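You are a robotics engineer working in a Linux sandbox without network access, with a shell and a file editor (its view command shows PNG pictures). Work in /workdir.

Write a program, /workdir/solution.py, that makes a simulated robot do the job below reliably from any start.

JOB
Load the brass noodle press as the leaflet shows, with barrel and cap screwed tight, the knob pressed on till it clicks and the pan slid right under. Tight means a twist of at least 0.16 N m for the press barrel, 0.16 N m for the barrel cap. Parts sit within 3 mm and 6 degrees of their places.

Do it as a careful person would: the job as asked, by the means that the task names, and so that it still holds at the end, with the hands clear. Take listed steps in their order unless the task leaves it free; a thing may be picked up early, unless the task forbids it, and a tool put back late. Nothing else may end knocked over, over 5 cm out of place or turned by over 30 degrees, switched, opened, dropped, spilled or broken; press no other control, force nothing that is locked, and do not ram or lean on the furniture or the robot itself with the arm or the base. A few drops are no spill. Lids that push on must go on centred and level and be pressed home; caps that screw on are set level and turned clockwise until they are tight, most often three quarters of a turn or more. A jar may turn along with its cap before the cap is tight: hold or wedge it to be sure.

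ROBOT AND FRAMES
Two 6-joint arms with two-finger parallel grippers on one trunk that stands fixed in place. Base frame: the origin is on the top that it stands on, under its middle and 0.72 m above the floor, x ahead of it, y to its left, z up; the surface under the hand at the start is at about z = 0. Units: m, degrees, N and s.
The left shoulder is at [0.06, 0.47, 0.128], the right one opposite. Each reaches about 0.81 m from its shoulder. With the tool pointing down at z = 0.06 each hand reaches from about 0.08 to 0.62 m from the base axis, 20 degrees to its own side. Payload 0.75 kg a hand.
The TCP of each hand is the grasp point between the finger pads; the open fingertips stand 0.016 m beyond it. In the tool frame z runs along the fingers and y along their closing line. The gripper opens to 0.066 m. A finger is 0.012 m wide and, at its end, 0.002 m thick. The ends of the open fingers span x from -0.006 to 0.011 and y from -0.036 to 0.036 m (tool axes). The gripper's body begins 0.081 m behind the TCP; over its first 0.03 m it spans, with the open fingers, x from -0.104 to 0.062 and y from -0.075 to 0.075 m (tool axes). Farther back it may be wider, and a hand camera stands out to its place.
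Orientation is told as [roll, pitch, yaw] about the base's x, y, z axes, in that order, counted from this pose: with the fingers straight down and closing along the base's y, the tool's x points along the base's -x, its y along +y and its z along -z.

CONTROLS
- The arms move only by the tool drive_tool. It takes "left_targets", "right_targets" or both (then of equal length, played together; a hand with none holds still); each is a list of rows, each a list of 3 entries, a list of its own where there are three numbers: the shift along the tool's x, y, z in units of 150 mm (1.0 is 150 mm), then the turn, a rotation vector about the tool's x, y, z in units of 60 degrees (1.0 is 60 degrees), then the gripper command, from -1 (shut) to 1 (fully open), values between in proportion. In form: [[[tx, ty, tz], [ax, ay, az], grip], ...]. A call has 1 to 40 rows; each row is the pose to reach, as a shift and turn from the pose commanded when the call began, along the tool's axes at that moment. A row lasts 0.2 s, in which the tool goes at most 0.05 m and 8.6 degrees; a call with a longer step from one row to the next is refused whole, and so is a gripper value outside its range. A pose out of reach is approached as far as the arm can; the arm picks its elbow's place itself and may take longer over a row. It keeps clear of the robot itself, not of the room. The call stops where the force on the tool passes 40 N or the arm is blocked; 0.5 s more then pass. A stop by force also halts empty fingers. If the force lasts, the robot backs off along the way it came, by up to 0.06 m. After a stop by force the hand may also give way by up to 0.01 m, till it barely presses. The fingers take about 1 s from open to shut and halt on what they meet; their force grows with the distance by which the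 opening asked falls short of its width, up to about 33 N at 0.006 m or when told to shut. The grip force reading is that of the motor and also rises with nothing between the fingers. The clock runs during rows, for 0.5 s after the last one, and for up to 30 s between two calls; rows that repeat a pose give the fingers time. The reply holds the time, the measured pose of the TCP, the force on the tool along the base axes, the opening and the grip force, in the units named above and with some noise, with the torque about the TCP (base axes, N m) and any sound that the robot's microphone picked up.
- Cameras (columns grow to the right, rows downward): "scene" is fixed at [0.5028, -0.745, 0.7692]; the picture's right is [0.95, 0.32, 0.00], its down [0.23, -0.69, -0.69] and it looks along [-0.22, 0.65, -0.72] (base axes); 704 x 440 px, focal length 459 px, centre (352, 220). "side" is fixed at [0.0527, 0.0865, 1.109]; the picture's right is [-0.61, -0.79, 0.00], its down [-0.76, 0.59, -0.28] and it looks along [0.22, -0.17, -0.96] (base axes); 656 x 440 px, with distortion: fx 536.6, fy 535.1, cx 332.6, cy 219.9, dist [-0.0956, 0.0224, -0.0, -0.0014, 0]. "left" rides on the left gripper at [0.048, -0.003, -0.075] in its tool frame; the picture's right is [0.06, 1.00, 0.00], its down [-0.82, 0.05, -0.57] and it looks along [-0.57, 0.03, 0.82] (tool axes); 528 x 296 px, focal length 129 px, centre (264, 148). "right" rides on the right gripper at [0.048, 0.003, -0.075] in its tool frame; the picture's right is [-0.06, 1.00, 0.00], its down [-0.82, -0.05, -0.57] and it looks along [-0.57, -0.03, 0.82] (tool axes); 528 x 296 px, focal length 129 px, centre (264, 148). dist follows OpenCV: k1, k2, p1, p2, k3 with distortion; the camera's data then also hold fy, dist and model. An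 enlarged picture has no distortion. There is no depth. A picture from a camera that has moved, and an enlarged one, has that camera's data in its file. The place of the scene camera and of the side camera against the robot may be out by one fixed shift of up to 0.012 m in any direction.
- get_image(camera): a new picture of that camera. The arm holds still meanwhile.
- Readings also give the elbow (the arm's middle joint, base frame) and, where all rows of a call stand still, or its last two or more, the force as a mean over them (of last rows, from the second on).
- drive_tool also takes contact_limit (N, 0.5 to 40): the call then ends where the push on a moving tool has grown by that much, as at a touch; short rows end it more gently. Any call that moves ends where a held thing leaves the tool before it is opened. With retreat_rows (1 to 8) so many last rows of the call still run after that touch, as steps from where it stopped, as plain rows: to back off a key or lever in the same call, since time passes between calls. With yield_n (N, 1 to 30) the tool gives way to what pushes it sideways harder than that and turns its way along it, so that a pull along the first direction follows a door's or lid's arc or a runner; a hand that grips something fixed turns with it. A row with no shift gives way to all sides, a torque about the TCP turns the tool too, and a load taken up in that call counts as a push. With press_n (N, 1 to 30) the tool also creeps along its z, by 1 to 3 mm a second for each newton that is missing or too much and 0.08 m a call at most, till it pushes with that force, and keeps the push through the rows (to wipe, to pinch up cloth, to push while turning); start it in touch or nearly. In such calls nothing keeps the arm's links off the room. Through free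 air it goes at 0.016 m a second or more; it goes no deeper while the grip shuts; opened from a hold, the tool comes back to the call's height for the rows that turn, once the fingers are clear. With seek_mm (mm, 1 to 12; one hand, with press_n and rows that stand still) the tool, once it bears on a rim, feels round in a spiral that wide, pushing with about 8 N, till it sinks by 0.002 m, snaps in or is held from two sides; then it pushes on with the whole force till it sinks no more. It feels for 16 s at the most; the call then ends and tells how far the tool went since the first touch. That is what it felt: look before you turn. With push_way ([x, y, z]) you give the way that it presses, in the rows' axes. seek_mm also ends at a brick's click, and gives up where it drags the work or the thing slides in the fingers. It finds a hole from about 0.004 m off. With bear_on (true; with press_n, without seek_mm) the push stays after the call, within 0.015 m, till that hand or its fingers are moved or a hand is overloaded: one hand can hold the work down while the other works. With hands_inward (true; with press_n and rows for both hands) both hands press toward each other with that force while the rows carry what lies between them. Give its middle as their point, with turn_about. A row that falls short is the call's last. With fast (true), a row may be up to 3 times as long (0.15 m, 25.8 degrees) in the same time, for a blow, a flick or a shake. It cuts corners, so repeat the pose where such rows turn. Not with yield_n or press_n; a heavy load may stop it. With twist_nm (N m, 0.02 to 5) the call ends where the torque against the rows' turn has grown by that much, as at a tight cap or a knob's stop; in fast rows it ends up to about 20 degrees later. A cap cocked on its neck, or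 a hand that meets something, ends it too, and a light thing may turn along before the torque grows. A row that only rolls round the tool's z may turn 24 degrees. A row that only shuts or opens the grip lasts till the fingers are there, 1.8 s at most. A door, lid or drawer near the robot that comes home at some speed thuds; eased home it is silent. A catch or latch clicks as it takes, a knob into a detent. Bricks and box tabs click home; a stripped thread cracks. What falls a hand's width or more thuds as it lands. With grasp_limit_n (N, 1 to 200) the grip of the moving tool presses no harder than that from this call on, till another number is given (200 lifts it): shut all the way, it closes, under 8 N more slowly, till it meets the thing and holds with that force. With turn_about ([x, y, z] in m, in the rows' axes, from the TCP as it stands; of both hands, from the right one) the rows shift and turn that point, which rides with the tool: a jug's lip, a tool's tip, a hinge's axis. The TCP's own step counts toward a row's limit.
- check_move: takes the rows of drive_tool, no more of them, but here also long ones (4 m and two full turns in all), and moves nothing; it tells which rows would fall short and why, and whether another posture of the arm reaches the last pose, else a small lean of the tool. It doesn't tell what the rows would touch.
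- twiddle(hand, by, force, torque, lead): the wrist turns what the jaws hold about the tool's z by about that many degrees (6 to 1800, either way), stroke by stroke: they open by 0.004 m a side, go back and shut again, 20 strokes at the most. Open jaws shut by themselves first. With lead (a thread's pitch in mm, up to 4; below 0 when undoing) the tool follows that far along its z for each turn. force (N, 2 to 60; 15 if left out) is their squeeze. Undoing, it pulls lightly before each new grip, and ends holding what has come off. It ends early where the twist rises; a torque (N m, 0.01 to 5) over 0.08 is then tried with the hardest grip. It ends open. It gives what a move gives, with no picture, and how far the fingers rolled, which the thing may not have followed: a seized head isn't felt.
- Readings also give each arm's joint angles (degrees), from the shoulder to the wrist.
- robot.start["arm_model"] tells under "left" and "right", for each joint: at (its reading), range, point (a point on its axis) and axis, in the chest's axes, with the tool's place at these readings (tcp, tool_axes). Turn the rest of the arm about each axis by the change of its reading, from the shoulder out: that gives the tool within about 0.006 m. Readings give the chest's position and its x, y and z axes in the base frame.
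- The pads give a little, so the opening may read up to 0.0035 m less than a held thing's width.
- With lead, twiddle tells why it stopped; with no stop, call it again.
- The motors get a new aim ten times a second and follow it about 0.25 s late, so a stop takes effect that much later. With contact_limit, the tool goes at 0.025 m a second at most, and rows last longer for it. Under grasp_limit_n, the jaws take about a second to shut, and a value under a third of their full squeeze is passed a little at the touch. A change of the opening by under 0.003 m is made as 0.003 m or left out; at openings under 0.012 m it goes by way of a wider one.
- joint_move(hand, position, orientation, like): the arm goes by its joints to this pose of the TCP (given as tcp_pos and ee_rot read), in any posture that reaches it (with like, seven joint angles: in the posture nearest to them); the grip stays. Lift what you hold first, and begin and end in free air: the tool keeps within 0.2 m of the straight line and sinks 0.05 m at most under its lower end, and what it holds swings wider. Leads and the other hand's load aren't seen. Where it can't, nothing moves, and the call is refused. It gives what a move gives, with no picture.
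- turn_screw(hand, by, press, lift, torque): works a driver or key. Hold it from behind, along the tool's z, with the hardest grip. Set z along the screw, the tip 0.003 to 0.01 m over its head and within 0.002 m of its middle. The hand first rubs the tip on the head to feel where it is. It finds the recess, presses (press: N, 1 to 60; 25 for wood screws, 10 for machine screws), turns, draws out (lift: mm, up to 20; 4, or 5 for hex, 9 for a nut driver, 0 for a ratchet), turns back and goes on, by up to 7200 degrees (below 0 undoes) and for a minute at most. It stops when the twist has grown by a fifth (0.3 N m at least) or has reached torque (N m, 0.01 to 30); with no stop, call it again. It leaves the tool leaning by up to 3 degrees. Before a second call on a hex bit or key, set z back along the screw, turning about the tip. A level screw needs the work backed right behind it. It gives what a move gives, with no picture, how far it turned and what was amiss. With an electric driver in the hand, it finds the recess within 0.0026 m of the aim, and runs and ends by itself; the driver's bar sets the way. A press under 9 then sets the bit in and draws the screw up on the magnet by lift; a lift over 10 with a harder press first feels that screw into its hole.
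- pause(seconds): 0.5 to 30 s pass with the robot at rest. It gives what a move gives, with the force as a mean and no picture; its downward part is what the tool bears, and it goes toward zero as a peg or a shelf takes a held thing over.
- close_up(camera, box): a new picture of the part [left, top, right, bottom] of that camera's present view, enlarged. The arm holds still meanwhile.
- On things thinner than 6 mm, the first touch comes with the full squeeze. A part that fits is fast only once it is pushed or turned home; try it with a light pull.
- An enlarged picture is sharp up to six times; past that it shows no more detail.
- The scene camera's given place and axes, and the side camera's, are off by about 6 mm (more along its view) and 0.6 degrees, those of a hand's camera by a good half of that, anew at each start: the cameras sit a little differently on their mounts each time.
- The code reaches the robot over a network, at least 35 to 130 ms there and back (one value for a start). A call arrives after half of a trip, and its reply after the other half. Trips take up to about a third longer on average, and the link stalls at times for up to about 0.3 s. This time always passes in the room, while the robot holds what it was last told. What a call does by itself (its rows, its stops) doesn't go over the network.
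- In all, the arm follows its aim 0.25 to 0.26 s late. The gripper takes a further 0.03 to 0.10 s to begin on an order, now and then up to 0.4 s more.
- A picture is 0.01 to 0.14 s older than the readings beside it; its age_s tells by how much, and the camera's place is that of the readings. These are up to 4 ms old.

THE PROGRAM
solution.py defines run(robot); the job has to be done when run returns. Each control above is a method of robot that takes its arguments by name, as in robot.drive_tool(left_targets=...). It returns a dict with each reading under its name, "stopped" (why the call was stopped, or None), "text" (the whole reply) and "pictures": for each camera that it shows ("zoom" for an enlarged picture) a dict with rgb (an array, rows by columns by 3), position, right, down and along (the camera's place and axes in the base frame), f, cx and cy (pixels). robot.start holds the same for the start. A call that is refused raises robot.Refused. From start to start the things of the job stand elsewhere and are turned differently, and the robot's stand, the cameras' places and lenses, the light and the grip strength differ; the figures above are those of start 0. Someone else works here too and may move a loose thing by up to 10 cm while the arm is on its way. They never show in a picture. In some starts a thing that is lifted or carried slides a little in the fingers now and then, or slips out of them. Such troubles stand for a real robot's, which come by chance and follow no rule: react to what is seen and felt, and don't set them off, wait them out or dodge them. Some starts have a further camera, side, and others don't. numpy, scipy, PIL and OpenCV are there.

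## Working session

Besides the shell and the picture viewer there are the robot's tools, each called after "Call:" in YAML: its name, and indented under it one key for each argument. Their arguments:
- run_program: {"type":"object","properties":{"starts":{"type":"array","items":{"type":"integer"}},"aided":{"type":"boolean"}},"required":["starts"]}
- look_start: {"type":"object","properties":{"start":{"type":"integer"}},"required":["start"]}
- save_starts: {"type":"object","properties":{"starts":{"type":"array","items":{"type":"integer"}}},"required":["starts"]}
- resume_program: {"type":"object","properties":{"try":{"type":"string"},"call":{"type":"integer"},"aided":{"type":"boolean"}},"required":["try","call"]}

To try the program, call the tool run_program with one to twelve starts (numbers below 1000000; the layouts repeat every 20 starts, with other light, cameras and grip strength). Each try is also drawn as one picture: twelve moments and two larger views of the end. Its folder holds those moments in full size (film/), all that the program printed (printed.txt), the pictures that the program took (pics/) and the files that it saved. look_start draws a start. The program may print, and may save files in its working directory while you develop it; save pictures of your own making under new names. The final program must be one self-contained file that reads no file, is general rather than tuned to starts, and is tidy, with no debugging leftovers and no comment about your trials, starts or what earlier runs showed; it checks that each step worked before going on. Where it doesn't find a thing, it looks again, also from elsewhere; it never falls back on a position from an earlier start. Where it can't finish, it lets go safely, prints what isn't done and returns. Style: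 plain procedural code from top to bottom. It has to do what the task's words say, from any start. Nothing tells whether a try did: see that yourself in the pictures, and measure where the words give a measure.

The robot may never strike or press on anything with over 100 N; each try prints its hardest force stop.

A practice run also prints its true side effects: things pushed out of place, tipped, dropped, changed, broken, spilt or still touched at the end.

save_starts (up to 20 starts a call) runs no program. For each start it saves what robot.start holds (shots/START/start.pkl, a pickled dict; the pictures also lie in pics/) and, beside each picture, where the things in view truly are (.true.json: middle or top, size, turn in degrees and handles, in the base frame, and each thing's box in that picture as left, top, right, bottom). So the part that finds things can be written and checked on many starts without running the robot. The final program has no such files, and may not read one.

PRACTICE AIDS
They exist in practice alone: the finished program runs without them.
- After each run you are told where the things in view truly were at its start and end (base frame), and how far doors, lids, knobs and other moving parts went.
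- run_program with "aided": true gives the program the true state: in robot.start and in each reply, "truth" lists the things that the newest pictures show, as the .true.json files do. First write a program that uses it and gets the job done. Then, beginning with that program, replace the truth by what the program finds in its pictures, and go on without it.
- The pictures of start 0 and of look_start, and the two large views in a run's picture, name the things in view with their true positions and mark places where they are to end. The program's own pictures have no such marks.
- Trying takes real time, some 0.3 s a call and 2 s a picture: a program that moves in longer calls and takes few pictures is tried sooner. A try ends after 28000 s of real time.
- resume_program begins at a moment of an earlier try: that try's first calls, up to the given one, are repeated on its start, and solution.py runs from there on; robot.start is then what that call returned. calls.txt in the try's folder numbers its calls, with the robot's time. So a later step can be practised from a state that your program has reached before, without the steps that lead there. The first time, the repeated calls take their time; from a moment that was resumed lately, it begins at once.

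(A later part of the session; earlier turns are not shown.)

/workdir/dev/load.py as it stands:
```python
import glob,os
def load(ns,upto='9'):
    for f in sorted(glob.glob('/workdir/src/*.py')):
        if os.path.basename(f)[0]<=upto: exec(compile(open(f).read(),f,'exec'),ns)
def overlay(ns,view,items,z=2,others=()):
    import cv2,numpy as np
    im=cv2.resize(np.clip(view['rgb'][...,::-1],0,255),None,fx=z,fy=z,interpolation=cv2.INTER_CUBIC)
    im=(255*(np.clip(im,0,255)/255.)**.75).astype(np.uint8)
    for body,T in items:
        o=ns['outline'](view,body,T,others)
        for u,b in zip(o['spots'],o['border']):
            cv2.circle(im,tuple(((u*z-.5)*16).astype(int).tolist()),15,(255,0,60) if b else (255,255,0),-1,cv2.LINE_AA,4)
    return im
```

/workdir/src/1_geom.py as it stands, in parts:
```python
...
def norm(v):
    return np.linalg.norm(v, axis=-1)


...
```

```bash
cd /workdir && cat dev/data.py | head -60; python3 - <<'EOF'
import json,glob
for s in range(20):
    T={}
    for f in glob.glob(f'shots/{s}/pics/*.true.json'):
        d=json.load(open(f))
        for t in (d if isinstance(d,list) else d.get('things',[])): T[t['name']]=t
    if s==0: print(T['catch pan'])
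    print(s,{n.split()[-1]:(round(t['middle'][0],2),round(t['middle'][1],2),round(t.get('turn',t.get('turned',0)))) if 'middle' in t else t for n,t in T.items() if n in('catch pan','push knob','piston')})
EOF
```

```text
import sys,pickle,glob,time,json
sys.path.insert(0,'/workdir/dev')
from load import *; from mont import mont
load(globals())
np.set_printoptions(precision=2,suppress=True,linewidth=200)
NAMES={'die cup':'die cup','dough':'pandan dough','barrel':'press barrel','piston':'piston','cap':'barrel cap','knob':'push knob','pan':'catch pan','leaflet':'leaflet','colander':'colander','saucer':'flat dough saucer'}
def survey_data(s):
    d=glob.glob(f'/workdir/runs/01[012]_start{s}')[0]
    views,things,truth=pickle.load(open(d+'/views.pkl','rb'))
    for f in glob.glob(f'/workdir/shots/{s%20}/pics/*.true.json'):
        for t in json.load(open(f))['things']: truth.setdefault(t['name'],t)
    return [dict(v,rgb=v['rgb'].astype(np.float32),tag=c) for c,v in views],things,truth
STARTS=[20,21,2]+list(range(23,40))
def true_pose(name,t):
    c=np.array(t['centre']); yaw=t['yaw']*DEG; H={'die cup':.017,'dough':.045,'barrel':.08,'piston':.088,'cap':.0164,'knob':.031,'saucer':.006,'colander':.125}
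    if name=='pan': return shift(c[0],c[1],c[2]-.02)@turn(Z,yaw+np.pi/2)@shift(.024,0,0)
    if name=='leaflet': return shift(c[0],c[1],0)@turn(Z,yaw+np.pi/2)@shift(-.0965,0,0)@turn(Y,30*DEG)
    return shift(*c)@turn(Z,yaw)@turn(Y,t['tilt']*DEG)@shift(0,0,-H[name]/2)
_sd=survey_data
def survey_data(s):
    V,things,truth=_sd(s)
    d=glob.glob(f'/workdir/runs/01[012]_start{s}')[0]
    w=pickle.load(open(d+'/ck_bearings.pkl','rb'))[0]; w['things']=things
    for v in V: v['covers']=v['covers']+(robot_covers(w) if v['tag'] not in SIDE else robot_covers(w,w['arms'][v['tag']]))
    return V,w,{n:true_pose(n,truth[t]) for n,t in NAMES.items() if t in truth}
{'name': 'catch pan', 'centre': [0.469, -0.33, 0.02], 'size': [0.086, 0.148, 0.04], 'yaw': 157.0, 'tilt': 0, 'foot_top_z': [0.0, 0.04], 'box': [57, 105, 125, 138]}
0 {'piston': {'name': 'piston', 'centre': [0.164, -0.271, 0.044], 'size': [0.038, 0.038, 0.088], 'yaw': 170.0, 'tilt': 0, 'foot_top_z': [0.0, 0.088]}, 'pan': {'name': 'catch pan', 'centre': [0.469, -0.33, 0.02], 'size': [0.086, 0.148, 0.04], 'yaw': 157.0, 'tilt': 0, 'foot_top_z': [0.0, 0.04], 'box': [57, 105, 125, 138]}, 'knob': {'name': 'push knob', 'centre': [0.478, -0.156, 0.016], 'size': [0.042, 0.042, 0.031], 'yaw': -50.0, 'tilt': 0, 'foot_top_z': [0.0, 0.031]}}
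1 {'piston': {'name': 'piston', 'centre': [0.124, 0.083, 0.044], 'size': [0.038, 0.038, 0.088], 'yaw': 42.0, 'tilt': 0, 'foot_top_z': [0.0, 0.088]}, 'pan': {'name': 'catch pan', 'centre': [0.332, -0.373, 0.02], 'size': [0.086, 0.148, 0.04], 'yaw': 180.0, 'tilt': 0, 'foot_top_z': [0.0, 0.04], 'box': [0, 60, 81, 106]}, 'knob': {'name': 'push knob', 'centre': [0.14, -0.241, 0.016], 'size': [0.042, 0.042, 0.031], 'yaw': 57.0, 'tilt': 0, 'foot_top_z': [0.0, 0.031]}}
2 {'piston': {'name': 'piston', 'centre': [0.132, -0.195, 0.044], 'size': [0.038, 0.038, 0.088], 'yaw': 1.0, 'tilt': 0, 'foot_top_z': [0.0, 0.088]}, 'pan': {'name': 'catch pan', 'centre': [0.414, -0.344, 0.02], 'size': [0.086, 0.148, 0.04], 'yaw': 8.0, 'tilt': 0, 'foot_top_z': [0.0, 0.04], 'box': [26, 80, 116, 123]}, 'knob': {'name': 'push knob', 'centre': [0.334, -0.193, 0.016], 'size': [0.042, 0.042, 0.031], 'yaw': 24.0, 'tilt': 0, 'foot_top_z': [0.0, 0.031], 'box': [102, 58, 134, 82]}}
3 {'piston': {'name': 'piston', 'centre': [0.196, -0.21, 0.044], 'size': [0.038, 0.038, 0.088], 'yaw': -25.0, 'tilt': 0, 'foot_top_z': [0.0, 0.088], 'box': [37, 0, 66, 13]}, 'pan': {'name': 'catch pan', 'centre': [0.347, -0.259, 0.02], 'size': [0.086, 0.148, 0.04], 'yaw': -134.0, 'tilt': 0, 'foot_top_z': [0.0, 0.04], 'box': [31, 63, 106, 128]}, 'knob': {'name': 'push knob', 'centre': [0.125, -0.097, 0.016], 'size': [0.042, 0.042, 0.031], 'yaw': 167.0, 'tilt': 0, 'foot_top_z': [0.0, 0.031]}}
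4 {'piston': {'name': 'piston', 'centre': [0.514, -0.098, 0.044], 'size': [0.038, 0.038, 0.088], 'yaw': 40.0, 'tilt': 0, 'foot_top_z': [0.0, 0.088]}, 'pan': {'name': 'catch pan', 'centre': [0.251, -0.366, 0.02], 'size': [0.086, 0.148, 0.04], 'yaw': -145.0, 'tilt': 0, 'foot_top_z': [0.0, 0.04]}, 'knob': {'name': 'push knob', 'centre': [0.265, -0.157, 0.016], 'size': [0.042, 0.042, 0.031], 'yaw': 174.0, 'tilt': 0, 'foot_top_z': [0.0, 0.031], 'box': [63, 25, 104, 56]}}
5 {'piston': {'name': 'piston', 'centre': [0.43, -0.194, 0.044], 'size': [0.038, 0.038, 0.088], 'yaw': 68.0, 'tilt': 0, 'foot_top_z': [0.0, 0.088], 'box': [101, 114, 144, 136]}, 'pan': {'name': 'catch pan', 'centre': [0.392, -0.352, 0.02], 'size': [0.086, 0.148, 0.04], 'yaw': 32.0, 'tilt': 0, 'foot_top_z': [0.0, 0.04], 'box': [16, 68, 98, 122]}, 'knob': {'name': 'push knob', 'centre': [0.081, -0.124, 0.016], 'size': [0.042, 0.042, 0.031], 'yaw': -8.0, 'tilt': 0, 'foot_top_z': [0.0, 0.031]}}
6 {'piston': {'name': 'piston', 'centre': [0.39, 0.116, 0.044], 'size': [0.038, 0.038, 0.088], 'yaw': 139.0, 'tilt': 0, 'foot_top_z': [0.0, 0.088], 'box': [243, 115, 258, 138]}, 'pan': {'name': 'catch pan', 'centre': [0.366, -0.282, 0.02], 'size': [0.086, 0.148, 0.04], 'yaw': -136.0, 'tilt': 0, 'foot_top_z': [0.0, 0.04], 'box': [59, 79, 121, 131]}, 'knob': {'name': 'push knob', 'centre': [0.097, -0.246, 0.016], 'size': [0.042, 0.042, 0.031], 'yaw': 90.0, 'tilt': 0, 'foot_top_z': [0.0, 0.031]}}
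7 {'piston': {'name': 'piston', 'centre': [0.175, -0.064, 0.044], 'size': [0.038, 0.038, 0.088], 'yaw': -32.0, 'tilt': 0, 'foot_top_z': [0.0, 0.088], 'box': [212, 0, 236, 23]}, 'pan': {'name': 'catch pan', 'centre': [0.447, -0.434, 0.02], 'size': [0.086, 0.148, 0.04], 'yaw': -23.0, 'tilt': 0, 'foot_top_z': [0.0, 0.04], 'box': [75, 121, 146, 145]}, 'knob': {'name': 'push knob', 'centre': [0.27, -0.327, 0.016], 'size': [0.042, 0.042, 0.031], 'yaw': -129.0, 'tilt': 0, 'foot_top_z': [0.0, 0.031], 'box': [90, 57, 122, 81]}}
8 {'piston': {'name': 'piston', 'centre': [0.389, -0.18, 0.044], 'size': [0.038, 0.038, 0.088], 'yaw': 87.0, 'tilt': 0, 'foot_top_z': [0.0, 0.088], 'box': [102, 99, 147, 122]}, 'pan': {'name': 'catch pan', 'centre': [0.337, -0.306, 0.02], 'size': [0.086, 0.148, 0.04], 'yaw': -25.0, 'tilt': 0, 'foot_top_z': [0.0, 0.04], 'box': [0, 56, 110, 117]}, 'knob': {'name': 'push knob', 'centre': [0.225, -0.369, 0.016], 'size': [0.042, 0.042, 0.031], 'yaw': -4.0, 'tilt': 0, 'foot_top_z': [0.0, 0.031]}}
9 {'piston': {'name': 'piston', 'centre': [0.04, -0.147, 0.044], 'size': [0.038, 0.038, 0.088], 'yaw': 20.0, 'tilt': 0, 'foot_top_z': [0.0, 0.088]}, 'pan': {'name': 'catch pan', 'centre': [0.307, -0.44, 0.02], 'size': [0.086, 0.148, 0.04], 'yaw': 91.0, 'tilt': 0, 'foot_top_z': [0.0, 0.04]}, 'knob': {'name': 'push knob', 'centre': [0.186, -0.364, 0.016], 'size': [0.042, 0.042, 0.031], 'yaw': 63.0, 'tilt': 0, 'foot_top_z': [0.0, 0.031]}}
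10 {'piston': {'name': 'piston', 'centre': [0.206, -0.057, 0.044], 'size': [0.038, 0.038, 0.088], 'yaw': 68.0, 'tilt': 0, 'foot_top_z': [0.0, 0.088], 'box': [116, 5, 168, 37]}, 'pan': {'name': 'catch pan', 'centre': [0.561, -0.31, 0.02], 'size': [0.086, 0.148, 0.04], 'yaw': 169.0, 'tilt': 0, 'foot_top_z': [0.0, 0.04]}, 'knob': {'name': 'push knob', 'centre': [0.309, -0.303, 0.016], 'size': [0.042, 0.042, 0.031], 'yaw': 52.0, 'tilt': 0, 'foot_top_z': [0.0, 0.031], 'box': [45, 64, 79, 85]}}
11 {'piston': {'name': 'piston', 'centre': [0.349, -0.257, 0.044], 'size': [0.038, 0.038, 0.088], 'yaw': 146.0, 'tilt': 0, 'foot_top_z': [0.0, 0.088], 'box': [81, 71, 136, 91]}, 'pan': {'name': 'catch pan', 'centre': [0.321, -0.377, 0.02], 'size': [0.086, 0.148, 0.04], 'yaw': -96.0, 'tilt': 0, 'foot_top_z': [0.0, 0.04], 'box': [0, 9, 100, 105]}, 'knob': {'name': 'push knob', 'centre': [0.07, -0.186, 0.016], 'size': [0.042, 0.042, 0.031], 'yaw': 109.0, 'tilt': 0, 'foot_top_z': [0.0, 0.031]}}
12 {'piston': {'name': 'piston', 'centre': [0.336, -0.156, 0.044], 'size': [0.038, 0.038, 0.088], 'yaw': -87.0, 'tilt': 0, 'foot_top_z': [0.0, 0.088], 'box': [162, 95, 190, 117]}, 'pan': {'name': 'catch pan', 'centre': [0.363, -0.374, 0.02], 'size': [0.086, 0.148, 0.04], 'yaw': 67.0, 'tilt': 0, 'foot_top_z': [0.0, 0.04], 'box': [61, 85, 128, 143]}, 'knob': {'name': 'push knob', 'centre': [0.165, -0.229, 0.016], 'size': [0.042, 0.042, 0.031], 'yaw': 149.0, 'tilt': 0, 'foot_top_z': [0.0, 0.031], 'box': [76, 0, 115, 29]}}
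13 {'piston': {'name': 'piston', 'centre': [0.487, 0.059, 0.044], 'size': [0.038, 0.038, 0.088], 'yaw': -10.0, 'tilt': 0, 'foot_top_z': [0.0, 0.088], 'box': [222, 139, 238, 164]}, 'pan': {'name': 'catch pan', 'centre': [0.518, -0.329, 0.02], 'size': [0.086, 0.148, 0.04], 'yaw': -4.0, 'tilt': 0, 'foot_top_z': [0.0, 0.04], 'box': [73, 133, 134, 153]}, 'knob': {'name': 'push knob', 'centre': [0.272, -0.176, 0.016], 'size': [0.042, 0.042, 0.031], 'yaw': -76.0, 'tilt': 0, 'foot_top_z': [0.0, 0.031], 'box': [83, 38, 118, 65]}}
14 {'piston': {'name': 'piston', 'centre': [0.204, -0.125, 0.044], 'size': [0.038, 0.038, 0.088], 'yaw': -91.0, 'tilt': 0, 'foot_top_z': [0.0, 0.088]}, 'pan': {'name': 'catch pan', 'centre': [0.36, -0.297, 0.02], 'size': [0.086, 0.148, 0.04], 'yaw': 25.0, 'tilt': 0, 'foot_top_z': [0.0, 0.04], 'box': [3, 52, 109, 119]}, 'knob': {'name': 'push knob', 'centre': [0.122, -0.194, 0.016], 'size': [0.042, 0.042, 0.031], 'yaw': 68.0, 'tilt': 0, 'foot_top_z': [0.0, 0.031]}}
15 {'piston': {'name': 'piston', 'centre': [0.239, -0.025, 0.044], 'size': [0.038, 0.038, 0.088], 'yaw': -68.0, 'tilt': 0, 'foot_top_z': [0.0, 0.088]}, 'pan': {'name': 'catch pan', 'centre': [0.454, -0.351, 0.02], 'size': [0.086, 0.148, 0.04], 'yaw': -6.0, 'tilt': 0, 'foot_top_z': [0.0, 0.04]}, 'knob': {'name': 'push knob', 'centre': [0.052, -0.241, 0.016], 'size': [0.042, 0.042, 0.031], 'yaw': 31.0, 'tilt': 0, 'foot_top_z': [0.0, 0.031]}}
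16 {'piston': {'name': 'piston', 'centre': [0.461, -0.173, 0.044], 'size': [0.038, 0.038, 0.088], 'yaw': -147.0, 'tilt': 0, 'foot_top_z': [0.0, 0.088], 'box': [64, 120, 108, 141]}, 'pan': {'name': 'catch pan', 'centre': [0.333, -0.15, 0.02], 'size': [0.086, 0.148, 0.04], 'yaw': 18.0, 'tilt': 0, 'foot_top_z': [0.0, 0.04], 'box': [0, 28, 111, 98]}, 'knob': {'name': 'push knob', 'centre': [0.217, -0.208, 0.016], 'size': [0.042, 0.042, 0.031], 'yaw': -115.0, 'tilt': 0, 'foot_top_z': [0.0, 0.031]}}
17 {'piston': {'name': 'piston', 'centre': [0.356, -0.229, 0.044], 'size': [0.038, 0.038, 0.088], 'yaw': -149.0, 'tilt': 0, 'foot_top_z': [0.0, 0.088], 'box': [80, 74, 137, 93]}, 'pan': {'name': 'catch pan', 'centre': [0.405, -0.398, 0.02], 'size': [0.086, 0.148, 0.04], 'yaw': 19.0, 'tilt': 0, 'foot_top_z': [0.0, 0.04], 'box': [9, 72, 101, 124]}, 'knob': {'name': 'push knob', 'centre': [0.147, -0.158, 0.016], 'size': [0.042, 0.042, 0.031], 'yaw': -67.0, 'tilt': 0, 'foot_top_z': [0.0, 0.031]}}
18 {'piston': {'name': 'piston', 'centre': [0.187, -0.037, 0.044], 'size': [0.038, 0.038, 0.088], 'yaw': 39.0, 'tilt': 0, 'foot_top_z': [0.0, 0.088]}, 'pan': {'name': 'catch pan', 'centre': [0.424, -0.401, 0.02], 'size': [0.086, 0.148, 0.04], 'yaw': -76.0, 'tilt': 0, 'foot_top_z': [0.0, 0.04], 'box': [0, 94, 70, 142]}, 'knob': {'name': 'push knob', 'centre': [0.297, -0.16, 0.016], 'size': [0.042, 0.042, 0.031], 'yaw': -103.0, 'tilt': 0, 'foot_top_z': [0.0, 0.031], 'box': [77, 44, 111, 71]}}
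19 {'piston': {'name': 'piston', 'centre': [0.382, -0.132, 0.044], 'size': [0.038, 0.038, 0.088], 'yaw': 103.0, 'tilt': 0, 'foot_top_z': [0.0, 0.088], 'box': [112, 105, 141, 126]}, 'pan': {'name': 'catch pan', 'centre': [0.279, -0.416, 0.02], 'size': [0.086, 0.148, 0.04], 'yaw': -9.0, 'tilt': 0, 'foot_top_z': [0.0, 0.04], 'box': [0, 38, 32, 86]}, 'knob': {'name': 'push knob', 'centre': [0.309, -0.223, 0.016], 'size': [0.042, 0.042, 0.031], 'yaw': 0.0, 'tilt': 0, 'foot_top_z': [0.0, 0.031], 'box': [60, 64, 96, 87]}}
```

View /workdir/runs/029_start2/film.png

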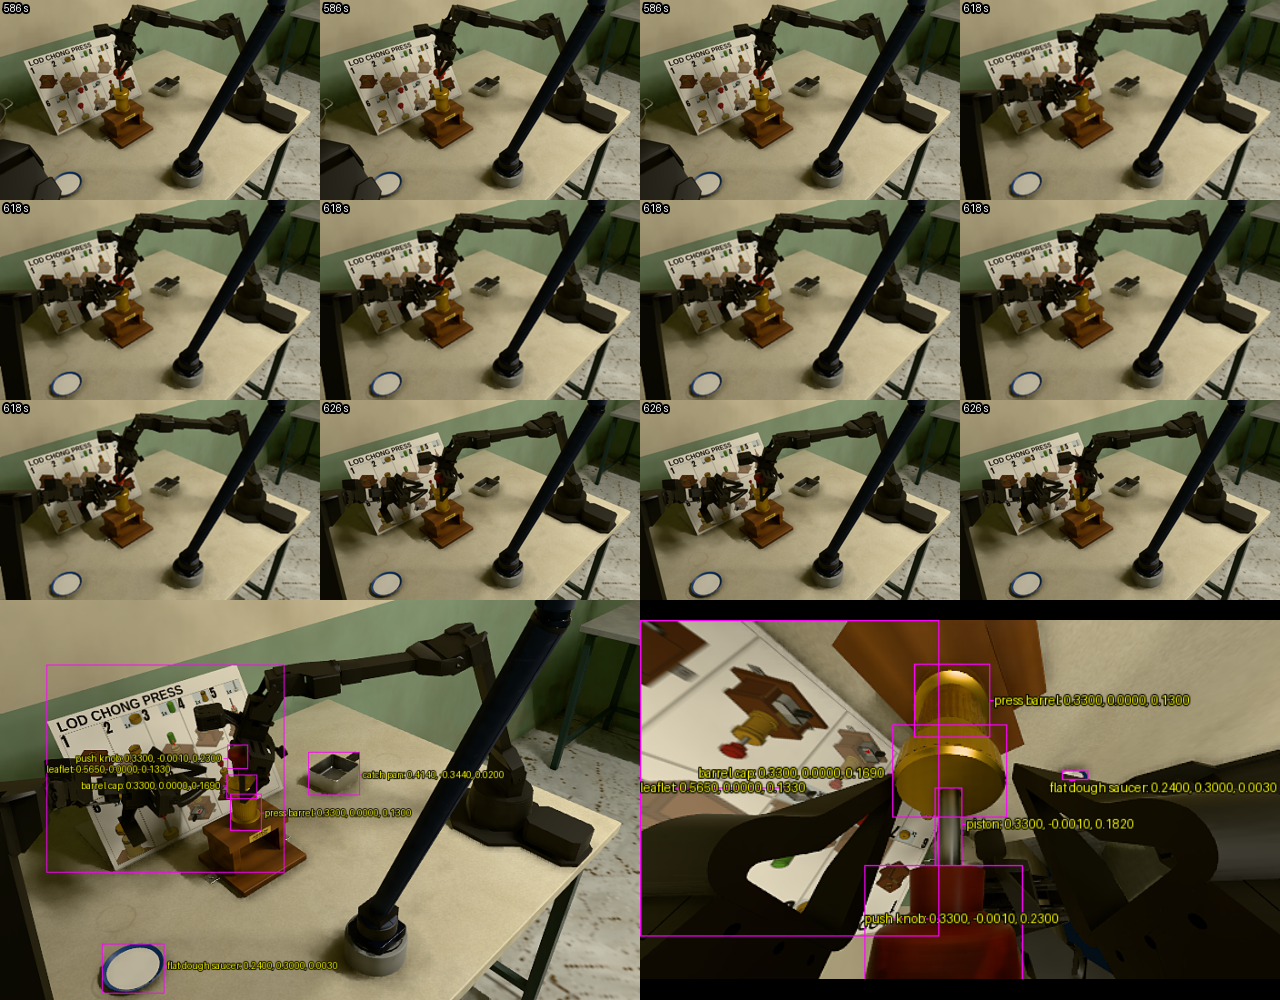

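```bash
cd /workdir && tail -12 runs/029_start2/calls.txt | cut -c1-400; python3 - <<'EOF'
import pickle,glob,numpy as np
for d in sorted(glob.glob('runs/01[012]_start*'),key=lambda d:int(d.split('start')[1])%20):
    try:
        w=pickle.load(open(d+'/ck_bearings.pkl','rb'))[0]; S=w['things']['stand']
        print(d.split('start')[1],np.round(S[:2,3],3),round(np.degrees(np.arctan2(S[1,0],S[0,0])),1),[round(np.linalg.norm(S[:2,3]-a['shoulder'][:2]),3) for a in w['arms'].values()], np.round(w['arms']['left']['shoulder'],3))
    except Exception as e: print(d,e)
EOF
```

```text
649 611.9 s close_up
650 612.1 s close_up
651 612.4 s close_up
652 614.5 s drive_tool
653 616.3 s drive_tool
654 618.0 s drive_tool
655 619.8 s drive_tool
656 619.9 s close_up
657 621.2 s drive_tool
658 622.6 s drive_tool
659 624.0 s drive_tool
660 625.7 s drive_tool
20 [0.381 0.049] -0.1 [np.float64(0.529), np.float64(0.61)] [0.06  0.47  0.128]
21 [ 0.182 -0.051] -0.0 [np.float64(0.535), np.float64(0.436)] [0.06  0.47  0.128]
2 [ 0.33  -0.004] -0.5 [np.float64(0.546), np.float64(0.538)] [0.06  0.47  0.128]
23 [0.328 0.097] -0.3 [np.float64(0.459), np.float64(0.627)] [0.06  0.47  0.128]
24 [ 0.382 -0.045] 0.1 [np.float64(0.607), np.float64(0.534)] [0.06  0.47  0.128]
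25 [ 0.33  -0.003] -0.3 [np.float64(0.545), np.float64(0.54)] [0.06  0.47  0.128]
26 [ 0.34  -0.002] -0.8 [np.float64(0.549), np.float64(0.545)] [0.06  0.47  0.128]
27 [ 0.335 -0.051] -0.0 [np.float64(0.589), np.float64(0.501)] [0.06  0.47  0.128]
28 [ 0.278 -0.05 ] -0.4 [np.float64(0.564), np.float64(0.473)] [0.06  0.47  0.128]
29 [ 0.336 -0.048] 0.7 [np.float64(0.587), np.float64(0.504)] [0.06  0.47  0.128]
30 [ 0.328 -0.   ] -0.0 [np.float64(0.541), np.float64(0.541)] [0.06  0.47  0.128]
31 [ 0.328 -0.055] -1.2 [np.float64(0.59), np.float64(0.494)] [0.06  0.47  0.128]
32 [0.331 0.001] 0.3 [np.float64(0.542), np.float64(0.544)] [0.06  0.47  0.128]
33 [ 0.391 -0.053] -0.6 [np.float64(0.619), np.float64(0.533)] [0.06  0.47  0.128]
34 [ 0.378 -0.048] 0.0 [np.float64(0.608), np.float64(0.529)] [0.06  0.47  0.128]
35 [ 0.382 -0.051] -0.0 [np.float64(0.612), np.float64(0.529)] [0.06  0.47  0.128]
36 [0.331 0.105] 0.7 [np.float64(0.455), np.float64(0.635)] [0.06  0.47  0.128]
37 [ 0.378 -0.052] -0.0 [np.float64(0.611), np.float64(0.526)] [0.06  0.47  0.128]
38 [ 0.328 -0.001] -0.6 [np.float64(0.542), np.float64(0.54)] [0.06  0.47  0.128]
39 [0.333 0.002] 0.2 [np.float64(0.542), np.float64(0.546)] [0.06  0.47  0.128]
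```

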